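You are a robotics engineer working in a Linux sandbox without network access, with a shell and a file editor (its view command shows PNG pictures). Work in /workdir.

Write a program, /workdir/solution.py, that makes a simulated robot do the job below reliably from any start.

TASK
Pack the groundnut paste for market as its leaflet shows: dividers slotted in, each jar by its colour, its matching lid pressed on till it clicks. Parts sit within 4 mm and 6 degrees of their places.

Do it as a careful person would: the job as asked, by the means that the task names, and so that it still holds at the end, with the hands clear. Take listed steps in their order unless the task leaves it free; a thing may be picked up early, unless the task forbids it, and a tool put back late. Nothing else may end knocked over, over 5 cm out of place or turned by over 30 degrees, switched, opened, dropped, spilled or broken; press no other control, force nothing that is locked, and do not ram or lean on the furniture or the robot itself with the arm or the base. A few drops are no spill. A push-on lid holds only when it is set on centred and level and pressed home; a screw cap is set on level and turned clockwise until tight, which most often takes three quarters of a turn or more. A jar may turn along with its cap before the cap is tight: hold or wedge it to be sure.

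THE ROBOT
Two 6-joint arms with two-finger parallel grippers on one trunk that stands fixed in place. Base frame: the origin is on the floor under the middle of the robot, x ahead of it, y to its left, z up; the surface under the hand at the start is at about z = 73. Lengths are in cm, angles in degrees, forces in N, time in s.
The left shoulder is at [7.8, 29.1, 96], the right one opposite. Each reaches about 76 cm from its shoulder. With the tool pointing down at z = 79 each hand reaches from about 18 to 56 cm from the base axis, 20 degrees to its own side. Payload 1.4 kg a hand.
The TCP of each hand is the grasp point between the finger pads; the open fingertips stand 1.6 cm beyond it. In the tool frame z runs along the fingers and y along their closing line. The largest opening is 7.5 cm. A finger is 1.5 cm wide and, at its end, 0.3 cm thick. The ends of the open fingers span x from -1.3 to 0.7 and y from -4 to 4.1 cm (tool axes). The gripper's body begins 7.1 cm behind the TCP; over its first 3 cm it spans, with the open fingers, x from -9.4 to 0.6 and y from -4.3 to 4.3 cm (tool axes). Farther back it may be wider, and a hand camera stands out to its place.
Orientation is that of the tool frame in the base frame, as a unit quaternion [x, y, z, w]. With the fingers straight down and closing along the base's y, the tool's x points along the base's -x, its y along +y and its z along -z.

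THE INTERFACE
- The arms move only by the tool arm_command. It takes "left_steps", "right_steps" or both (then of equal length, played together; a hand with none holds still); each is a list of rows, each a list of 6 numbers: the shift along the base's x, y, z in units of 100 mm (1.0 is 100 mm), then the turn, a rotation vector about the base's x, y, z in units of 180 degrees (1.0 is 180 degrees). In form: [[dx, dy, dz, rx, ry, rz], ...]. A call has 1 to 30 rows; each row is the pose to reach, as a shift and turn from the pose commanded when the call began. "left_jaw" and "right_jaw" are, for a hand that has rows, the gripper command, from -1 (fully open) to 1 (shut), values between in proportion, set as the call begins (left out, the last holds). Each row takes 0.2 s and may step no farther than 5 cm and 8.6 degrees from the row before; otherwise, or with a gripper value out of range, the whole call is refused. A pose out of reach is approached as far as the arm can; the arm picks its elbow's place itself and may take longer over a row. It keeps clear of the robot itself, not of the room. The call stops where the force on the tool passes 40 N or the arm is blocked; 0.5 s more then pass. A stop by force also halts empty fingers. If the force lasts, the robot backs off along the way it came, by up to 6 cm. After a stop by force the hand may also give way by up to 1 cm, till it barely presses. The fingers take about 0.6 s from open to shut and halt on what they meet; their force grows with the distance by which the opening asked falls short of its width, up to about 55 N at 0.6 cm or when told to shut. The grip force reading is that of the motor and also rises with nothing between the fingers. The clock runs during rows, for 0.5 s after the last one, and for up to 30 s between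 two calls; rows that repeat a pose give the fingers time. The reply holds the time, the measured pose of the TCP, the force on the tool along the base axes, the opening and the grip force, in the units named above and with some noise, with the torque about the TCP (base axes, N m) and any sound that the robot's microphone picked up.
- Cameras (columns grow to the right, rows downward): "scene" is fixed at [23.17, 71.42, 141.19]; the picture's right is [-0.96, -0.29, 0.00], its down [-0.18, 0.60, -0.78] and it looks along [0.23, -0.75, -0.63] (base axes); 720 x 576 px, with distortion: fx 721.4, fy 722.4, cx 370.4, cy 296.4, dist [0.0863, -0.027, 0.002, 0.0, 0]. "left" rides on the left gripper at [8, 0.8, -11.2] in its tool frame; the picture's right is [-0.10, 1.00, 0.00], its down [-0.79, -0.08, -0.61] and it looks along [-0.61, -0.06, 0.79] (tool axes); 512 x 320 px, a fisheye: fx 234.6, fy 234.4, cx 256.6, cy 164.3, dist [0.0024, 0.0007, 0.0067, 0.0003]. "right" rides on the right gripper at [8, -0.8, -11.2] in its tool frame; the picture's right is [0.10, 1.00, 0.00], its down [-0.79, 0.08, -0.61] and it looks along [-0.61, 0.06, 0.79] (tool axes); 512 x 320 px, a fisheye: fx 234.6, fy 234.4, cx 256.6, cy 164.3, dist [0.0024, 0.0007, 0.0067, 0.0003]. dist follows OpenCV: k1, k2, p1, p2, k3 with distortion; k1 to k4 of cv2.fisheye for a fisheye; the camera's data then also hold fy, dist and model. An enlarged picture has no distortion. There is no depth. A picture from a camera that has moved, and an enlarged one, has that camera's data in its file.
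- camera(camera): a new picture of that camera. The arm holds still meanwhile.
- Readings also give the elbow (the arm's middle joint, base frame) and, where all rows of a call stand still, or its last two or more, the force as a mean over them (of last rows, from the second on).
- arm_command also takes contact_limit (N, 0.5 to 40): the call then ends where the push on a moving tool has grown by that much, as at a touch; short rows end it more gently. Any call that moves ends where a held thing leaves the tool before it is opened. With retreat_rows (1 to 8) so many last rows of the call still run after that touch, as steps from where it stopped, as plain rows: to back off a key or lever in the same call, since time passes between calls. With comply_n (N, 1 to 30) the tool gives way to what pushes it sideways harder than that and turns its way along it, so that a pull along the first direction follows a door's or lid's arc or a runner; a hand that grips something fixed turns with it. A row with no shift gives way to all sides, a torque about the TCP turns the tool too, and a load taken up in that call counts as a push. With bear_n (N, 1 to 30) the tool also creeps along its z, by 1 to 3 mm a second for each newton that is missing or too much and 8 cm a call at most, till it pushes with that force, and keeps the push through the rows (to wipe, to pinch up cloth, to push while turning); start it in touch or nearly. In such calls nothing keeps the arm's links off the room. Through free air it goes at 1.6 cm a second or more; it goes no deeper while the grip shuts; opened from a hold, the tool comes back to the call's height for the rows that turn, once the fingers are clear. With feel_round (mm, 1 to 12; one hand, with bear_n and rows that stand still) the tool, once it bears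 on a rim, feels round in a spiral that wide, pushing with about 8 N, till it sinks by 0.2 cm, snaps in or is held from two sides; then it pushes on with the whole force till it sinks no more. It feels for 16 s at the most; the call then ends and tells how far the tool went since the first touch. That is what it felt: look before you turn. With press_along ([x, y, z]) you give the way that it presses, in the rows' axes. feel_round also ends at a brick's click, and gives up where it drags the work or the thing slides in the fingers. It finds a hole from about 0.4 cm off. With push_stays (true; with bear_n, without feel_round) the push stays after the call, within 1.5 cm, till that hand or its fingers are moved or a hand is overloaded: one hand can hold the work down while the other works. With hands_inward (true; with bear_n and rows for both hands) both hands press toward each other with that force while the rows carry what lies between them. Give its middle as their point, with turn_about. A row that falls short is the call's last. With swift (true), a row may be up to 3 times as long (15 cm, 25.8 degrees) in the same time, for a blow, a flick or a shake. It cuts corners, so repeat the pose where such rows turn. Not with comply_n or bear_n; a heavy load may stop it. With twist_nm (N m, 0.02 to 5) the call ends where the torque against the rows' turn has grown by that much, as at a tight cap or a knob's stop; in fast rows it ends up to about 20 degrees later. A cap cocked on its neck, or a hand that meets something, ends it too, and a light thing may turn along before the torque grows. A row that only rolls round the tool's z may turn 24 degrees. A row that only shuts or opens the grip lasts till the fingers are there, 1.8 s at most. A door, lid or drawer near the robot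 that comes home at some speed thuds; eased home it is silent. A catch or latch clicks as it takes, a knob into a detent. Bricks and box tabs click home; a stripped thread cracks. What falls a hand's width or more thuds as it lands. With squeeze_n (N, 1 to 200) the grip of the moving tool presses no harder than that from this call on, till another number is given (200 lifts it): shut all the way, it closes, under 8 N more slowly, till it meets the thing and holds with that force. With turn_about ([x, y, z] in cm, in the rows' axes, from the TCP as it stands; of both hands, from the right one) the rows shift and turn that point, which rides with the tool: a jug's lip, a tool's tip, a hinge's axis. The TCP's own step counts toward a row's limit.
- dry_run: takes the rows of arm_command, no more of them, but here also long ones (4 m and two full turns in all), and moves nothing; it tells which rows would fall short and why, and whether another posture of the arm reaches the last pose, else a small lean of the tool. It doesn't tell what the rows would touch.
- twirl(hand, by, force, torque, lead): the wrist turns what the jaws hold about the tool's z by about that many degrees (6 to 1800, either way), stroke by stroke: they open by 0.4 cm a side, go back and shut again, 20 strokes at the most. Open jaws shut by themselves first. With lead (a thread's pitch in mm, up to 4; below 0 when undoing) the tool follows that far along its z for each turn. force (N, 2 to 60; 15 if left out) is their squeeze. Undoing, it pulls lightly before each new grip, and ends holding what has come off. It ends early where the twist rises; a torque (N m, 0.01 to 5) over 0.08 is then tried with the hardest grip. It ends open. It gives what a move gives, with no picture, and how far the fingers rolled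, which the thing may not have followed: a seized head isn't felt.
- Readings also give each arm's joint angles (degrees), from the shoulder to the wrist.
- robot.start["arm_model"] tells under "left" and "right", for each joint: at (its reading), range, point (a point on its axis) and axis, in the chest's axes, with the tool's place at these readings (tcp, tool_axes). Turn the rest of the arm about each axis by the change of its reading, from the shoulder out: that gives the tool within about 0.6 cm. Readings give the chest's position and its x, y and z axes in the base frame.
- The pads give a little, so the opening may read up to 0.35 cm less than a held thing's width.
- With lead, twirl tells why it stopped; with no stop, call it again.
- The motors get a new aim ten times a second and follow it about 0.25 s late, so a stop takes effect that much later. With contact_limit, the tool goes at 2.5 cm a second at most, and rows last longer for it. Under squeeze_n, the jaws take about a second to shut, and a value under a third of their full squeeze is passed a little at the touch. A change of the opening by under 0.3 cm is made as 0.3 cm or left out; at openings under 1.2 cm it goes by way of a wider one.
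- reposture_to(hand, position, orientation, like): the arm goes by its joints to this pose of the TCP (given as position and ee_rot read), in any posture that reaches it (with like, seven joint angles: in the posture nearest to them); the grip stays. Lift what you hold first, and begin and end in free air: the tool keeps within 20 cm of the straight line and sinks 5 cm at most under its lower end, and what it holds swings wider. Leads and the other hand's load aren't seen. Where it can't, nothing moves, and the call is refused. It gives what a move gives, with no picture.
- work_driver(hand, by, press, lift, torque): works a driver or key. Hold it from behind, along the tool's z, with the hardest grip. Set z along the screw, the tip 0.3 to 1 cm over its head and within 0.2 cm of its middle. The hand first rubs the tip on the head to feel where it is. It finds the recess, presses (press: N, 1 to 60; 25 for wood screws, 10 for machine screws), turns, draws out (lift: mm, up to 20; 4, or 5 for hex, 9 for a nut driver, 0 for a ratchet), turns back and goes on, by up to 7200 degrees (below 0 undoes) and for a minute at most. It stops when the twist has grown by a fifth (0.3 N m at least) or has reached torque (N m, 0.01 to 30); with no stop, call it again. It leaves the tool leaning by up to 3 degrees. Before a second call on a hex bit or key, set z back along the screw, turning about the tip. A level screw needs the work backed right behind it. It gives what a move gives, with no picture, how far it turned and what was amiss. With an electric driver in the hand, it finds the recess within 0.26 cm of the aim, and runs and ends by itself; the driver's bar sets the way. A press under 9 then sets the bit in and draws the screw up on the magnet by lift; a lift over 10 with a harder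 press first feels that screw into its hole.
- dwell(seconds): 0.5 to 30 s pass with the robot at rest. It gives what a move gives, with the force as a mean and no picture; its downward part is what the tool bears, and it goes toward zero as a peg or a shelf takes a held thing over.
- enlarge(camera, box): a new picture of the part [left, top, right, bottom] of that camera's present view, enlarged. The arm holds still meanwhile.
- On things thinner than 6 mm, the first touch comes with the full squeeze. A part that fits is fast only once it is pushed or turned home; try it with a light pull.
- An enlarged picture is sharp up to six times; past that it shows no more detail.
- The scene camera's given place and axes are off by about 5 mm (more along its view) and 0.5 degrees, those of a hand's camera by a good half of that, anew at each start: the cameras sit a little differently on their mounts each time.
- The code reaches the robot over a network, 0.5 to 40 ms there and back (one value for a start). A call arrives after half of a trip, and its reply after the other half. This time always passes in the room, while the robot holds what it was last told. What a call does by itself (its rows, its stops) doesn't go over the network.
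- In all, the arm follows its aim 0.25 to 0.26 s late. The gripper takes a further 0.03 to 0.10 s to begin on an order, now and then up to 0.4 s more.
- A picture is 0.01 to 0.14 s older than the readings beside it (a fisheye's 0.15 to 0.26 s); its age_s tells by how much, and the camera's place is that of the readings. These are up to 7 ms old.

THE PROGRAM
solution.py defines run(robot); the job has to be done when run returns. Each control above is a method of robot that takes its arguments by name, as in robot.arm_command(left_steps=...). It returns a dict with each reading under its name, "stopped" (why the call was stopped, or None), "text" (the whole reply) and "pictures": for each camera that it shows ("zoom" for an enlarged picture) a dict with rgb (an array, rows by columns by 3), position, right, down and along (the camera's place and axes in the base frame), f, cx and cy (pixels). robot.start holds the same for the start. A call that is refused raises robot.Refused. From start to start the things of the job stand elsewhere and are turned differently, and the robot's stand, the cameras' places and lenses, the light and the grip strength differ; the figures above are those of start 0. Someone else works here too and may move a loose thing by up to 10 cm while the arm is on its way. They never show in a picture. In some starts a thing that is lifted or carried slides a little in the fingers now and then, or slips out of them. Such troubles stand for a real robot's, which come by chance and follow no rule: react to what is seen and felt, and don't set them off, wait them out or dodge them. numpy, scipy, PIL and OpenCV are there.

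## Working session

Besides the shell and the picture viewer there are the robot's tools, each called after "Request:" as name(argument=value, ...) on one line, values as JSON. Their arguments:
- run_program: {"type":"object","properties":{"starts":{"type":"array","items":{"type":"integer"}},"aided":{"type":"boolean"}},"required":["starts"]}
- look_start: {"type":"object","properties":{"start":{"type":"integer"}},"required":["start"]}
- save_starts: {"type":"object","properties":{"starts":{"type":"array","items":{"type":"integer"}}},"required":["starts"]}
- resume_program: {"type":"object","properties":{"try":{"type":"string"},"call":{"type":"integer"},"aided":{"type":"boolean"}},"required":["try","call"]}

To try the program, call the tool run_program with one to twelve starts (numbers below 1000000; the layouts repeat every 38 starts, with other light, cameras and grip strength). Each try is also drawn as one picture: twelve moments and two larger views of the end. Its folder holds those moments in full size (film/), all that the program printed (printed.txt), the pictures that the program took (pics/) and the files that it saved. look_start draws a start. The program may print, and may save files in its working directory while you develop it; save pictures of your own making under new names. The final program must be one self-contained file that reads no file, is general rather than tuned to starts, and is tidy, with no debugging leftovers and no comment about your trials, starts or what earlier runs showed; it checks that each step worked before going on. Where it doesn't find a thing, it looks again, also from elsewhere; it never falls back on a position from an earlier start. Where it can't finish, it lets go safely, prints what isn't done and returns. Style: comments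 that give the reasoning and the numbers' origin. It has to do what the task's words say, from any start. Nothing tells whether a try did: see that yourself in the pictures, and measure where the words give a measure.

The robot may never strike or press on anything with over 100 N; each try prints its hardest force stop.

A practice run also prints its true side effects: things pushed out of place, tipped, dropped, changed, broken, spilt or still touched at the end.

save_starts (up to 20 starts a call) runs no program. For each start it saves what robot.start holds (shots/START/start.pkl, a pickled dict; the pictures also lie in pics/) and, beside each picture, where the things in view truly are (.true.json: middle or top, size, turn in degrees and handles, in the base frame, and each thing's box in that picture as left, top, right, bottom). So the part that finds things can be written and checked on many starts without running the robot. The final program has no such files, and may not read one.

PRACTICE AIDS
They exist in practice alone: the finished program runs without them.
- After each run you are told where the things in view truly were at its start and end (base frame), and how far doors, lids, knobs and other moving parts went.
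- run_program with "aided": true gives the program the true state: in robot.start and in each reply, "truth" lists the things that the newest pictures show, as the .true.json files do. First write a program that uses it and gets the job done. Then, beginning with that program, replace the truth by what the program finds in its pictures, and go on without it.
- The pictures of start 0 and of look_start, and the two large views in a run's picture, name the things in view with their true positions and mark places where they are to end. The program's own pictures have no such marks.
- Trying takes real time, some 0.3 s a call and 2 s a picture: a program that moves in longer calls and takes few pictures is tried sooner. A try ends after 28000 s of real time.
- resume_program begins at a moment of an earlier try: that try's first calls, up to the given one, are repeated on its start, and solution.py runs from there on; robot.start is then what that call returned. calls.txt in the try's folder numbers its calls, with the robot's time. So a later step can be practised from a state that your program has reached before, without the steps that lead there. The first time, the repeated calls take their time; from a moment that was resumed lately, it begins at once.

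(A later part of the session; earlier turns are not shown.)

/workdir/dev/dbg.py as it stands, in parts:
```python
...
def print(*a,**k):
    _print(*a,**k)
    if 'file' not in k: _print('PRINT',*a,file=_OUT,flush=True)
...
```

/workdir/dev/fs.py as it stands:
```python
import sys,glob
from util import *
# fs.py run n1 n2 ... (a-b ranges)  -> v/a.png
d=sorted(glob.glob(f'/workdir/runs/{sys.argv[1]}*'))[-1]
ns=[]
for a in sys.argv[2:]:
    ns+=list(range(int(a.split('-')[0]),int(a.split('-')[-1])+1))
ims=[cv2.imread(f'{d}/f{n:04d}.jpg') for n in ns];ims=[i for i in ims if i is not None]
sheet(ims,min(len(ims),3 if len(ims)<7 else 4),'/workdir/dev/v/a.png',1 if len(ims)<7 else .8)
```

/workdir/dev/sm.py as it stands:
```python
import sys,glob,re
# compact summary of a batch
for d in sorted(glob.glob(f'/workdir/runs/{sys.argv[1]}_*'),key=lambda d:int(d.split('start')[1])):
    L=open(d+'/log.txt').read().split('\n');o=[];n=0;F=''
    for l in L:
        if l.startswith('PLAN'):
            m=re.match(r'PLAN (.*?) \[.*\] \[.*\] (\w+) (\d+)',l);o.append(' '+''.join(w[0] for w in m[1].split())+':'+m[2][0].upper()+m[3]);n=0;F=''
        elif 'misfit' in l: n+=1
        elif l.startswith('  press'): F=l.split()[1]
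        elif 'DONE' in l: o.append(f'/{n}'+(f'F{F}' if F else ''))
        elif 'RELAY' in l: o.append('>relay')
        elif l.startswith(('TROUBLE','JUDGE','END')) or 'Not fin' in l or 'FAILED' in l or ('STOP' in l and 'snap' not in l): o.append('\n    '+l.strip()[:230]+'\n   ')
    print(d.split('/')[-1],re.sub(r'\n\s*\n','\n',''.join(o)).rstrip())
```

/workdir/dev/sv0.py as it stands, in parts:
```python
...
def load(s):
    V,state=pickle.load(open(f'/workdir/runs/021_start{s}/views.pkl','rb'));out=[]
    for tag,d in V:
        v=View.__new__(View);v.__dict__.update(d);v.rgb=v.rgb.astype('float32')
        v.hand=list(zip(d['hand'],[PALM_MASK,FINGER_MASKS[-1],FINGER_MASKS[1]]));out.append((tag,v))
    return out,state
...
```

```bash
cd /workdir/dev; python3 fs.py 024_start21 173-175; cp v/a.png v/b.png; python3 fs.py 024_start0 119-120; python3 sm.py 024; tail -40 ../runs/024_start21/log.txt
```

```text
024_start0  ld:L26/6 sd:L19/4 sd:L12/4 rj:L26/5 rj:L32/5 rj:L19/5 yj:L26
    TROUBLE the yellow jar is not where it was [('pack', 1653), ('advance', 1612), ('take', 1376), ('sight', 980)] call 268
    yj:L19/5 yj:L19/5 yj:L19/5 rl:R26
    TROUBLE the red lid needs another hold [('pack', 1653), ('advance', 1612), ('take', 1372)] call 387
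    TROUBLE a red lid is out of reach [('pack', 1653), ('advance', 1611), ('choose', 1589)] call 389
    TROUBLE a red lid is out of reach [('pack', 1653), ('advance', 1611), ('choose', 1589)] call 389
    TROUBLE a red lid is out of reach [('pack', 1653), ('advance', 1611), ('choose', 1589)] call 389
    TROUBLE a red lid is out of reach [('pack', 1653), ('advance', 1611), ('choose', 1589)] call 389
    TROUBLE a red lid is out of reach [('pack', 1653), ('advance', 1611), ('choose', 1589)] call 389
    PRINT Not finished: a red lid could not be packed.
    JUDGE 9  l1/-1 s1/-1 s1/-1 j2/-1 j1/-1 j1/-1 j3/-1 j1/-1 j2/-1
    END calls 394 clock 739.2 real 662 cpu 105
024_start3  ld:L12/4 sd:L12/4 sd:L12
    TROUBLE the short divider sticks 1.7 cm over the floor [('pack', 1653), ('advance', 1620), ('slot_in', 1522)] call 181
   >relay sd:L19
    TROUBLE the short divider sticks 1.9 cm over the floor [('pack', 1653), ('advance', 1620), ('slot_in', 1522)] call 247
    TROUBLE the short divider sticks 1.9 cm over the floor [('pack', 1653), ('advance', 1620), ('slot_in', 1522)] call 276
    TROUBLE the short divider sticks 2.0 cm over the floor [('pack', 1653), ('advance', 1620), ('slot_in', 1522)] call 306
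    TROUBLE the short divider sticks 2.4 cm over the floor [('pack', 1653), ('advance', 1620), ('slot_in', 1522)] call 335
    TROUBLE the short divider sticks 2.6 cm over the floor [('pack', 1653), ('advance', 1620), ('slot_in', 1522)] call 363
    PRINT Not finished: a short divider could not be packed.
    JUDGE 2  l1/-1 s1/-1
    END calls 368 clock 711.3 real 778 cpu 93
024_start5  ld:L12
    TROUBLE the long divider sticks 0.8 cm over the floor [('pack', 1653), ('advance', 1620), ('slot_in', 1522)] call 94
    TROUBLE the long divider sticks 0.3 cm over the floor [('pack', 1653), ('advance', 1620), ('slot_in', 1522)] call 122
    TROUBLE the long divider sticks 0.4 cm over the floor [('pack', 1653), ('advance', 1620), ('slot_in', 1522)] call 159
    PRINT Not finished: row 1 steps farther than a row can; nothing moved.
    JUDGE 0
    END calls 172 clock 362.4 real 460 cpu 67
024_start21  ld:R19/4 sd:L12/4 sd:R12/4 rj:L12/5 rj:L32/5 rj:L19/5 yj:L12/5 yj:L12/5 yj:L19/5 rl:L12
    TROUBLE the red lid needs another hold [('pack', 1653), ('advance', 1612), ('take', 1372)] call 353
    rl:L19
    TROUBLE the red jar is not where it was [('cap', 1546), ('arrive', 1472), ('look', 1467), ('sight', 980)] call 378
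    TROUBLE the red jar is not where it was [('cap', 1546), ('arrive', 1472), ('look', 1467), ('sight', 980)] call 382
    TROUBLE the red jar is not where it was [('cap', 1546), ('arrive', 1472), ('look', 1467), ('sight', 980)] call 386
    TROUBLE the red jar is not where it was [('cap', 1546), ('arrive', 1472), ('look', 1467), ('sight', 980)] call 390
    TROUBLE the red jar is not where it was [('cap', 1546), ('arrive', 1472), ('look', 1467), ('sight', 980)] call 394
    PRINT Not finished: a red lid could not be packed.
    JUDGE 9  l0/-1 s0/-1 s0/-1 j1/-1 j2/-1 j2/-1 j3/-1 j1/-1 j4/-1
    END calls 399 clock 752.6 real 687 cpu 103
    [165] red lid score 0.92 n 63 z 0.4 [-0.14 -0.03  0.    0.16  0.04 -0.01]
    [166] yellow lid score 0.85 n 46 z 0.4 [-0.05 -0.06  0.    0.21 -0.03 -0.04]
    [167] yellow lid score 0.81 n 62 z 0.3 [-0.02 -0.05  0.    0.13  0.1   0.05]
    [168] red lid score 0.94 n 64 z 0.9 [-0.11 -0.05  0.   -0.07 -0.17  0.11]
    [169] red lid score 0.95 n 65 z 0.6 [-0.16 -0.1   0.   -0.02 -0.07 -0.01]
  take miss [-0.18 -0.11 -0.35]
    [170] red lid score 0.90 n 62 z 0.4 [-0.14 -0.05  0.    0.01  0.03  0.02]
  take miss [-0.33  0.25 -0.34]
    [171] red lid score 0.93 n 63 z 0.3 [-0.08 -0.07  0.   -0.    0.   -0.  ]
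  take miss [-0.09 -0.    0.03]
  grip 5.4
    [172] held red lid score 0.94 n 46 z 0.6 [-0.18 -0.12  0.   -0.04  0.04 -0.03]
    [173] crate0 score 0.72 n 131 z 1.2 [-0.03  0.32 -0.08 -0.13  0.31 -0.14]
    [174] held red lid score 0.71 n 42 z 0.3 [-0.04 -0.09 -0.    0.   -0.01 -0.02]
    [175] red jar score 0.35 n 66 z 1.0 [ 0.    0.    0.   -0.28 -0.4  -0.01]
PRINT Trouble: the red jar is not where it was.
TROUBLE the red jar is not where it was [('cap', 1546), ('arrive', 1472), ('look', 1467), ('sight', 980)] call 378
    [176] crate0 score 0.72 n 146 z 1.1 [-0.01  0.39  0.26  0.06  0.14 -0.11]
    [177] held red lid score 0.72 n 41 z 0.2 [-0.03 -0.07 -0.    0.01 -0.01 -0.01]
    [178] red jar score 0.33 n 65 z 1.0 [ 0.    0.    0.   -0.32 -0.38 -0.  ]
PRINT Trouble: the red jar is not where it was.
TROUBLE the red jar is not where it was [('cap', 1546), ('arrive', 1472), ('look', 1467), ('sight', 980)] call 382
    [179] crate0 score 0.71 n 146 z 0.8 [-0.05  0.27  0.05  0.02  0.   -0.07]
    [180] held red lid score 0.78 n 44 z 0.1 [-0.01 -0.02 -0.    0.01 -0.   -0.  ]
    [181] red jar score 0.33 n 65 z 1.0 [ 0.    0.    0.   -0.31 -0.37  0.01]
PRINT Trouble: the red jar is not where it was.
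TROUBLE the red jar is not where it was [('cap', 1546), ('arrive', 1472), ('look', 1467), ('sight', 980)] call 386
    [182] crate0 score 0.69 n 145 z 0.9 [ 0.04  0.36 -0.06  0.    0.   -0.01]
    [183] held red lid score 0.76 n 43 z 0.1 [-0.02 -0.04 -0.    0.01 -0.   -0.01]
    [184] red jar score 0.36 n 70 z 1.0 [ 0.    0.    0.   -0.31 -0.38 -0.02]
PRINT Trouble: the red jar is not where it was.
TROUBLE the red jar is not where it was [('cap', 1546), ('arrive', 1472), ('look', 1467), ('sight', 980)] call 390
    [185] crate0 score 0.77 n 148 z 0.7 [ 0.07  0.28 -0.05  0.    0.02 -0.02]
    [186] held red lid score 0.78 n 45 z 0.1 [-0.01 -0.01 -0.    0.    0.   -0.  ]
    [187] red jar score 0.33 n 67 z 1.0 [ 0.    0.    0.   -0.29 -0.39 -0.01]
PRINT Trouble: the red jar is not where it was.
TROUBLE the red jar is not where it was [('cap', 1546), ('arrive', 1472), ('look', 1467), ('sight', 980)] call 394
PRINT Not finished: a red lid could not be packed.
JUDGE 9  l0/-1 s0/-1 s0/-1 j1/-1 j2/-1 j2/-1 j3/-1 j1/-1 j4/-1
END calls 399 clock 752.6 real 687 cpu 103
```

View /workdir/dev/v/b.png

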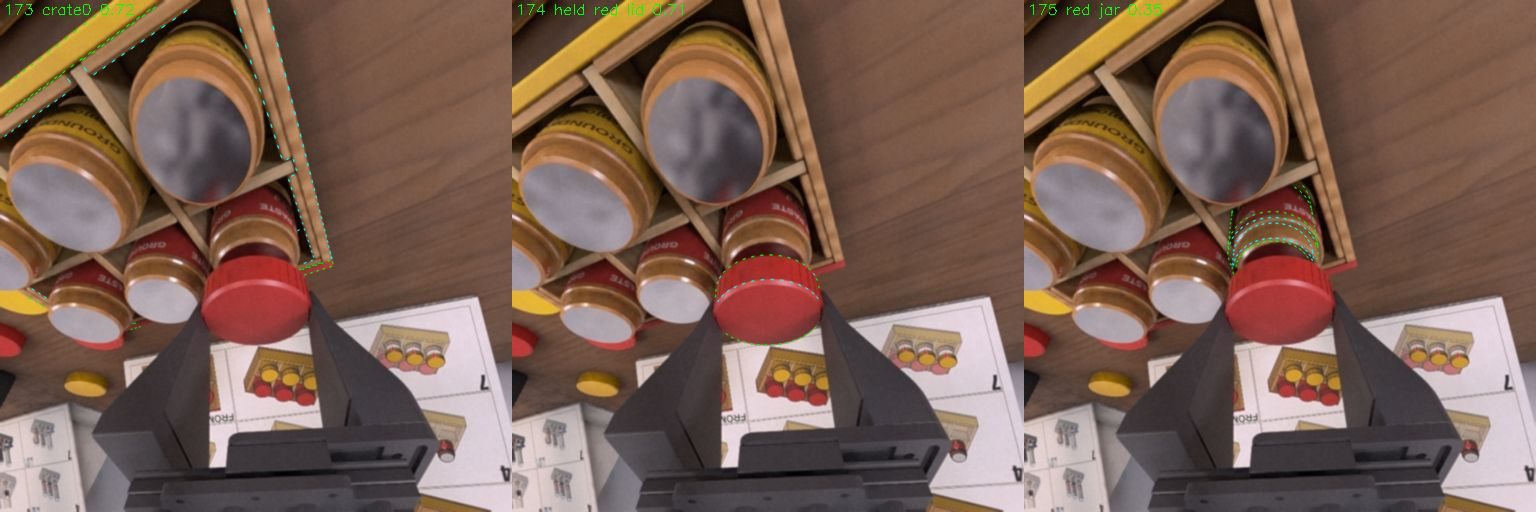

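View /workdir/dev/v/a.png

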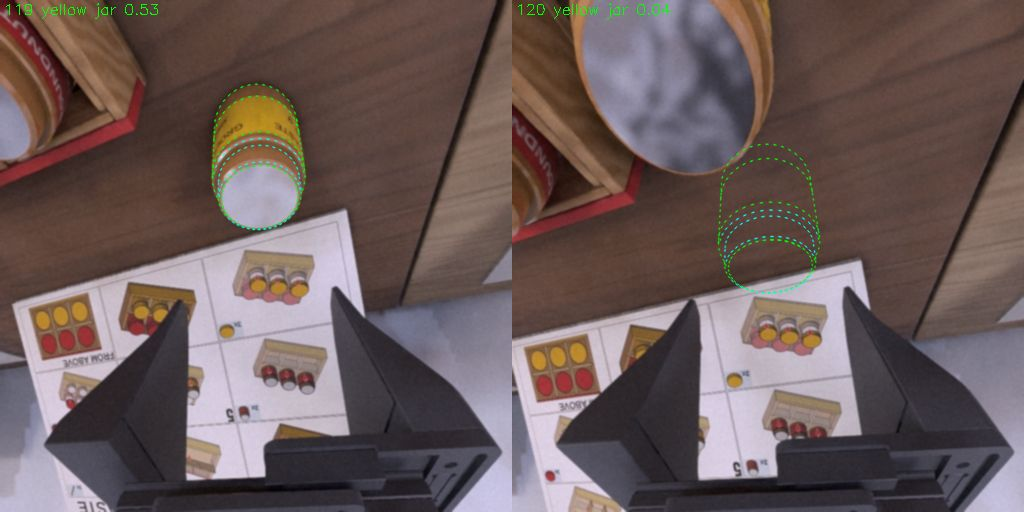

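```bash
cd /workdir/dev; grep -n "PLAN" ../runs/024_start3/log.txt; awk 'NR>=55 && NR<=125' ../runs/024_start3/log.txt | cut -c1-150; python3 - <<'E'
import json
t=json.load(open('/workdir/shots/0/pics/000_scene.true.json'));t=t['things'] if isinstance(t,dict) else t
for x in t[:4]: print(x)
E
```

```text
25:PLAN long divider [31.4  -0.07] [0. 0.] left 12 0.0 -58 0.8 call 48
47:PLAN short divider [27.42 -2.28] [-3.3  0. ] left 12 -2.6 -57 0.8 call 80
69:PLAN short divider [23.99 -4.45] [3.3 0. ] left 12 -2.6 -57 0.9 call 112
132:PLAN short divider [31.38 11.42] [3.3 0. ] left 19 -2.6 1 1.3 call 190
    [35] held short divider score 0.56 n 22 z 0.4 [ 0.   -0.   -0.02  0.02  0.02  0.  ]
     misfit [-0.2  -0.27  9.16 -0.21 -0.47  9.29] 0.8
    [36] crate0 score 0.83 n 563 z 1.0 [-0.29 -0.04  0.15  0.07  0.1   0.06]
    [37] held short divider score 0.61 n 23 z 0.2 [-0.   -0.01 -0.01 -0.02  0.01  0.01]
     misfit [-0.21  0.23  4.3  -0.21  0.31  4.19] 0.6
    [38] crate0 score 0.87 n 534 z 1.4 [-0.21 -0.02 -0.16 -0.27  0.14  0.01]
    [39] held short divider score 0.58 n 20 z 0.3 [ 0.04  0.95 -0.01 -0.    0.01  0.  ]
     misfit [-0.13  0.02  3.11 -0.14  0.11  2.6 ] 2.2
    [40] crate0 score 0.81 n 371 z 3.0 [-0.2  -0.24 -0.34 -0.66  0.25 -0.08]
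    [41] held short divider score 0.68 n 8 z 0.1 [-0.02 -0.32  0.   -0.   -0.    0.  ]
     misfit [-0.17  0.08  0.11 -0.18  0.13 -0.21] 1.4
    [42] crate0 score 0.82 n 533 z 1.4 [-0.22  0.01 -0.13 -0.18  0.16  0.05]
    [43] short divider score 0.74 n 50 z 1.1 [ 0.01 -0.1  -0.34 -0.01 -0.1   0.14]
  DONE short divider [-0.18  0.02  0.24 -0.18 -0.01 -0.05] 221.1
PLAN short divider [23.99 -4.45] [3.3 0. ] left 12 -2.6 -57 0.9 call 112
    [44] rack score 0.75 n 312 z 0.8 [-0.23  0.15 -0.75 -0.04 -0.28  0.05]
    [45] red lid score 0.88 n 62 z 1.0 [-0.14 -0.02  0.   -0.17 -0.4   0.25]
    [46] short divider score 0.95 n 85 z 0.6 [-0.01  0.08  0.02 -0.    0.12  0.09]
    [47] short divider score 0.89 n 84 z 0.7 [ 0.04  0.07 -0.01 -0.11  0.04  0.04]
  take miss [ 0.21 -0.27 -0.28]
  grip 0.49
    [48] held short divider score 0.68 n 24 z 0.6 [-0.01 -0.01 -0.02  0.04 -0.01  0.03]
    [49] crate0 score 0.78 n 572 z 1.1 [-0.16  0.05  0.15 -0.07  0.17  0.02]
    [50] held short divider score 0.56 n 20 z 0.1 [-0.   -0.   -0.    0.    0.    0.02]
     misfit [ 0.18 -0.73  7.91  0.17 -0.86  8.12] 1.4
    [51] crate0 score 0.80 n 479 z 2.3 [-0.33 -0.11  0.09  0.24 -0.34  0.07]
    [52] held short divider score 0.52 n 17 z 0.4 [-0.   -0.   -0.01 -0.06  0.02  0.  ]
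     misfit [-0.26  0.11  3.13 -0.26  0.14  3.09] 0.3
    [53] crate0 score 0.81 n 506 z 1.6 [-0.24  0.12 -0.32  0.06 -0.32 -0.04]
    [54] held short divider score 0.57 n 21 z 0.4 [ 0.07  1.49 -0.01 -0.01  0.01  0.  ]
     misfit [ 0.33 -0.33  3.75  0.33 -0.16  3.56] 0.8
    [55] crate0 score 0.83 n 538 z 3.9 [-0.11  0.   -1.79 -0.33  0.09  0.05]
    [56] held short divider score 0.71 n 26 z 0.4 [ 0.    0.   -0.   -0.06  0.01  0.01]
     misfit [ 0.56 -0.49  4.26  0.56 -0.03  4.27] 0.2
    [57] crate0 score 0.83 n 496 z 1.9 [-0.07 -0.03 -1.11 -0.22  0.12 -0.02]
    [58] held short divider score 0.70 n 24 z 0.3 [ 0.11  1.22 -0.01 -0.    0.01  0.  ]
     misfit [ 0.11 -0.32  3.76  0.1  -0.28  3.41] 1.5
    [59] crate0 score 0.81 n 521 z 4.9 [-0.01 -0.08 -2.13 -0.47  0.16  0.04]
    [60] held short divider score 0.60 n 22 z 0.3 [ 0.    0.01 -0.01 -0.06  0.01  0.02]
     misfit [ 0.58 -0.41  4.44  0.57  0.04  4.47] 0.2
    [61] crate0 score 0.82 n 525 z 3.1 [ 0.02 -0.06 -1.6  -0.38  0.29 -0.03]
    [62] held short divider score 0.63 n 22 z 0.3 [ 0.18  1.44 -0.   -0.01  0.   -0.  ]
     misfit [-0.05 -0.24  3.78 -0.06 -0.14  3.27] 2.2
    [63] crate0 score 0.82 n 555 z 4.1 [-0.08 -0.1  -1.71 -0.41  0.18  0.1 ]
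    [64] held short divider score 0.56 n 20 z 0.3 [ 0.    0.01 -0.01 -0.05  0.02  0.02]
     misfit [ 0.57 -0.26  4.46  0.56  0.02  4.53] 0.4
    [65] crate0 score 0.81 n 481 z 1.8 [-0.07 -0.15 -0.94 -0.23  0.14  0.  ]
    [66] held short divider score 0.67 n 25 z 0.2 [ 0.12  0.77  0.    0.01 -0.    0.01]
     misfit [-0.12 -0.09  3.73 -0.13 -0.08  3.31] 1.8
    [67] crate0 score 0.82 n 541 z 2.5 [-0.07 -0.16 -1.07 -0.21  0.13  0.09]
    [68] held short divider score 0.59 n 24 z 0.2 [ 0.    0.01 -0.   -0.04  0.01  0.02]
     misfit [ 0.07 -0.21  4.25  0.07 -0.02  4.22] 0.2
    [69] crate0 score 0.81 n 472 z 0.6 [-0.08 -0.14 -0.15 -0.08 -0.04  0.03]
    [70] held short divider score 0.74 n 24 z 0.2 [ 0.12  0.74  0.   -0.    0.    0.  ]
     misfit [-0.07  0.03  3.03 -0.07 -0.03  2.64] 1.7
    [71] crate0 score 0.79 n 409 z 5.9 [-0.41  0.1   2.92  0.61 -0.78 -0.16]
    [72] held short divider score 0.66 n 12 z 0.1 [-0.05 -0.32  0.01 -0.    0.   -0.  ]
     misfit [ 0.12  0.48  1.27  0.1  -0.12  1.83] 2.4
    [73] crate0 score 0.76 n 410 z 6.0 [-0.26  0.04  2.57  0.86 -0.82 -0.12]
    [74] held short divider score 0.64 n 11 z 0.1 [-0.06 -0.51  0.01 -0.    0.   -0.  ]
     misfit [ 0.09  0.39  1.3   0.07 -0.    1.74] 2.1
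    [75] crate0 score 0.77 n 420 z 3.5 [-0.28  0.11  0.77  0.43 -0.67 -0.12]
    [76] held short divider score 0.68 n 12 z 0.2 [-0.06 -0.77  0.01 -0.   -0.   -0.  ]
     misfit [ 0.    0.07  1.3  -0.    0.11  1.67] 1.6
    [77] crate0 score 0.77 n 419 z 5.4 [-0.21  0.14  1.44  0.75 -0.99 -0.13]
    [78] held short divider score 0.68 n 12 z 0.1 [-0.04 -0.51  0.01 -0.    0.   -0.  ]
     misfit [0.08 0.34 1.34 0.07 0.08 1.69] 1.6
    [79] crate0 score 0.78 n 413 z 3.2 [-0.16  0.15  0.62  0.44 -0.61 -0.12]
    [80] held short divider score 0.68 n 12 z 0.1 [-0.01 -0.26  0.   -0.    0.   -0.  ]
     misfit [0.08 0.16 1.36 0.07 0.14 1.65] 1.4
    [81] crate0 score 0.79 n 434 z 4.1 [-0.17  0.09  0.75  0.7  -0.7  -0.08]
{'name': 'market crate', 'centre': [51.3, 2.2, 75.3], 'size': [21.4, 14.8, 4.6], 'yaw': -89.0, 'tilt': 0, 'foot_top_z': [73.0, 77.6], 'box': [234, 268, 390, 414]}
{'name': 'long divider', 'centre': [37.0, 2.7, 75.6], 'size': [20.0, 0.6, 3.6], 'yaw': -72.0, 'tilt': 0, 'foot_top_z': [73.8, 77.4], 'box': [410, 298, 428, 422]}
{'name': 'short divider', 'centre': [29.0, 0.0, 75.6], 'size': [13.4, 0.6, 3.6], 'yaw': -72.0, 'tilt': 0, 'foot_top_z': [73.8, 77.4], 'box': [471, 312, 493, 401]}
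{'name': 'short divider', 'centre': [33.0, 1.4, 75.6], 'size': [13.4, 0.6, 3.6], 'yaw': -72.0, 'tilt': 0, 'foot_top_z': [73.8, 77.4], 'box': [441, 313, 459, 402]}
```

```bash
cd /workdir/dev; awk 'NR>=24 && NR<=100' ../runs/024_start5/log.txt | cut -c1-130 | grep -v "crate0 score 0.[789].* z [01]\.[0-9] "
```

```text
    [14] long divider score 0.78 n 138 z 0.6 [-0.05 -0.15  0.13  0.    0.1   0.07]
    [15] long divider score 0.67 n 115 z 0.7 [-0.05 -0.05  0.08  0.03  0.1   0.06]
  take miss [-0.21  0.11 -0.02]
  grip 0.54
    [16] held long divider score 0.67 n 62 z 0.7 [ 0.07 -0.01  0.08 -0.03 -0.03  0.07]
    [18] held long divider score 0.43 n 52 z 0.1 [-0.02 -0.   -0.01 -0.   -0.   -0.02]
     misfit [ 0.65  0.24  8.98  0.65 -0.15  9.3 ] 1.5
    [20] held long divider score 0.49 n 58 z 0.7 [-2.88 -0.07  0.03 -0.    0.05  0.36]
     misfit [-0.01  0.15  4.38 -0.04  0.27  5.39] 2.9
    [22] held long divider score 0.49 n 57 z 0.5 [-0.52 -0.01 -0.03  0.02 -0.02 -0.  ]
     misfit [0.21 0.51 3.85 0.19 0.65 4.67] 2.4
    [24] held long divider score 0.49 n 57 z 0.3 [ 0.02  0.    0.04 -0.01 -0.   -0.03]
     misfit [0.11 0.31 4.8  0.11 0.26 4.8 ] 0.6
    [26] held long divider score 0.56 n 59 z 1.0 [-0.17 -0.    0.06  0.   -0.04 -0.01]
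     misfit [ 0.02 -0.12  2.22  0.02 -0.02  2.26] 1.3
    [28] held long divider score 0.68 n 56 z 0.8 [-1.75 -0.03 -0.    0.03 -0.02 -0.01]
     misfit [ 0.2  -0.07 -0.25  0.17  0.1   0.9 ] 3.5
    [30] held long divider score 0.69 n 61 z 0.4 [-1.64 -0.03  0.04 -0.    0.   -0.  ]
     misfit [ 0.19 -0.04 -0.21  0.16  0.12  0.87] 3.1
    [32] held long divider score 0.69 n 64 z 0.4 [-1.73 -0.02  0.02  0.    0.   -0.  ]
     misfit [ 0.19 -0.02 -0.18  0.16  0.13  0.87] 3.0
    [34] held long divider score 0.75 n 68 z 0.4 [-1.82 -0.02  0.01  0.01 -0.   -0.  ]
     misfit [ 0.2  -0.01 -0.17  0.17  0.13  0.88] 3.0
    [36] held long divider score 0.74 n 69 z 0.3 [-1.31 -0.01  0.01 -0.    0.01 -0.  ]
     misfit [ 0.18 -0.   -0.13  0.15  0.12  0.83] 2.8
    [38] held long divider score 0.78 n 74 z 0.3 [-1.28  0.    0.02 -0.    0.   -0.  ]
     misfit [ 0.18  0.01 -0.09  0.16  0.13  0.79] 2.5
PRINT Trouble: the long divider sticks 0.8 cm over the floor.
TROUBLE the long divider sticks 0.8 cm over the floor [('pack', 1653), ('advance', 1620), ('slot_in', 1522)] call 94
    [40] held long divider score 0.47 n 62 z 0.7 [ 1.62 -0.02  0.03 -0.03 -0.04 -0.31]
     misfit [-0.11  0.37  8.26 -0.11  0.42  7.99] 0.9
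    [42] held long divider score 0.49 n 61 z 0.6 [ 0.01 -0.   -0.03  0.    0.09  0.09]
     misfit [-0.04  0.02  4.42 -0.04 -0.09  4.36] 0.4
    [44] held long divider score 0.59 n 65 z 0.2 [-0.16  0.   -0.01  0.01 -0.01 -0.  ]
     misfit [0.06 0.02 2.7  0.06 0.08 2.92] 1.0
    [46] held long divider score 0.74 n 71 z 0.3 [-1.33  0.02  0.03 -0.    0.01 -0.  ]
     misfit [ 0.08 -0.04 -0.15  0.07  0.06  0.43] 1.8
    [48] held long divider score 0.73 n 71 z 0.2 [-0.12  0.   -0.    0.01  0.   -0.  ]
     misfit [ 0.07 -0.02 -0.07  0.07  0.04  0.35] 1.3
    [50] held long divider score 0.73 n 70 z 0.3 [-0.69  0.01  0.02 -0.    0.01 -0.  ]
     misfit [ 0.07 -0.01 -0.1   0.06  0.07  0.38] 1.4
    [52] held long divider score 0.81 n 79 z 0.2 [-0.22  0.    0.    0.01  0.01 -0.  ]
     misfit [ 0.05 -0.04 -0.04  0.05  0.03  0.32] 1.1
    [54] held long divider score 0.81 n 78 z 0.1 [ 0.    0.    0.01  0.    0.   -0.  ]
     misfit [-0.04 -0.    0.   -0.05  0.06  0.27] 0.8
    [56] held long divider score 0.76 n 78 z 0.2 [-0.6   0.02  0.   -0.    0.01 -0.  ]
     misfit [ 0.04 -0.01 -0.06  0.04  0.04  0.33] 1.2
PRINT Trouble: the long divider sticks 0.3 cm over the floor.
TROUBLE the long divider sticks 0.3 cm over the floor [('pack', 1653), ('advance', 1620), ('slot_in', 1522)] call 122
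    [58] held long divider score 0.46 n 52 z 0.7 [-0.02  0.   -0.06 -0.02 -0.13 -0.01]
     misfit [-0.25 -0.17  7.86 -0.25 -0.07  8.14] 0.8
    [60] held long divider score 0.48 n 52 z 0.2 [-0.02  0.    0.   -0.01 -0.   -0.02]
     misfit [0.13 0.3  4.82 0.13 0.25 4.84] 0.4
    [62] held long divider score 0.48 n 52 z 0.3 [-1.32  0.05 -0.02 -0.   -0.   -0.  ]
```

```bash
cd /workdir/dev; python3 fs.py 024_start5 16 18 20 26 30 38
```

```text
(no output)
```

View /workdir/dev/v/a.png

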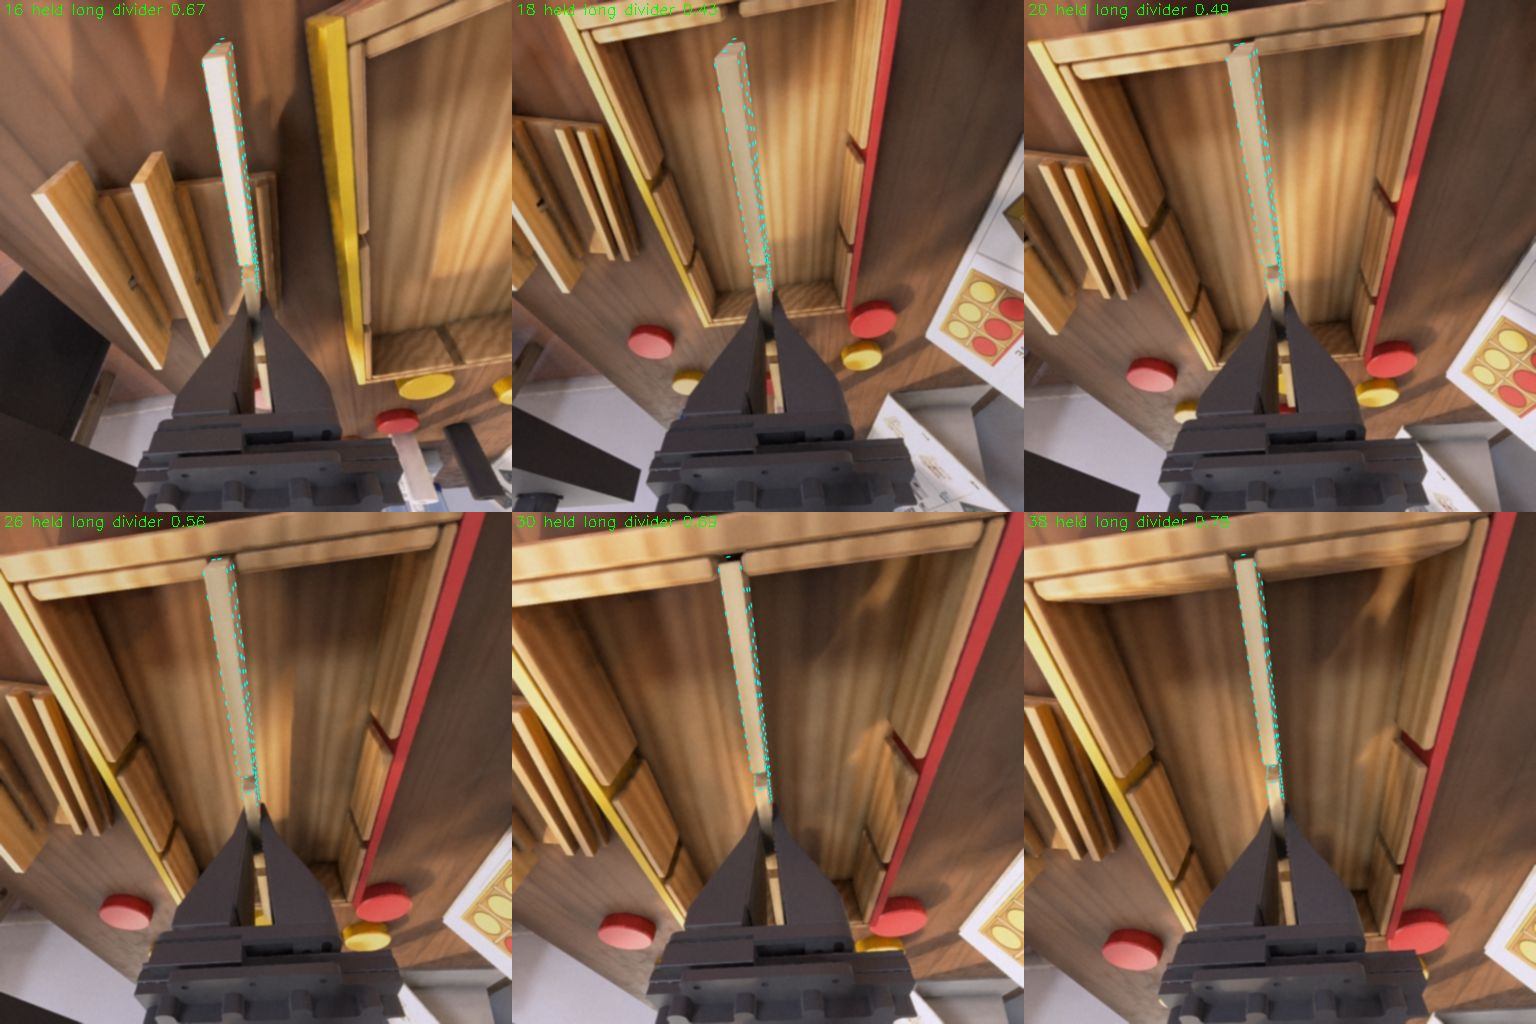

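```bash
cd /workdir/dev; python3 - <<'E'
import cv2,numpy as np
ims=[cv2.resize(cv2.imread(f'../runs/024_start5/f{n:04d}.jpg')[20:330,170:300],None,fx=3,fy=3,interpolation=cv2.INTER_CUBIC) for n in (16,20,30,38)]
cv2.imwrite('v/a.png',np.hstack(ims))
E
cat lib.py | head -60; ls ../runs/024_start5 | grep -v '^f0' | head -20; ls ../runs/024_start5/pics | sed -n '1,12p'
```

```text
import glob,os,sys
from util import *
for _f in sorted(glob.glob('/workdir/dev/src/*.py')): exec(compile(open(_f).read(),_f,'exec'),globals())
np.set_printoptions(precision=2,suppress=True,linewidth=170)
def overlay(view,bodies,others=(),k=1.0,im=None,col=None):
    if im is None:
        im=np.clip(view.rgb[:,:,::-1],0,255).astype('uint8').copy()
        if k!=1: im=cv2.resize(im,None,fx=k,fy=k,interpolation=cv2.INTER_CUBIC)
    o=Outline(view,bodies,others)
    if len(o.points):
        px,n,l,_=o.linearise(np.eye(4),np.zeros(3))
        for p,nn,ll,c in zip(px,n,l,o.coloured):
            t=np.array([-nn[1],nn[0]])*min(ll*.2,3);a=((p-t+.5)*k-.5)*16;b=((p+t+.5)*k-.5)*16
            cv2.line(im,tuple(a.astype(int)),tuple(b.astype(int)),col or((0,255,0) if c else (255,255,0)),1,16,4)
    return im
def tool_of(r,h): return pose(r[h+'_position'],Rotation.from_quat(r[h+'_ee_rot']).as_matrix())
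def true_pose(t): return flat(t['centre'][0],t['centre'][1],t['foot_top_z'][0],t['yaw'])
calls.txt
film
film.png
log.pkl
log.txt
pics
printed.txt
s44.pkl
solution.py
000_left.json
000_left.png
000_right.json
000_right.png
000_scene.json
000_scene.png
007_zoom.json
007_zoom.png
012_zoom.json
012_zoom.png
017_zoom.json
017_zoom.png
```

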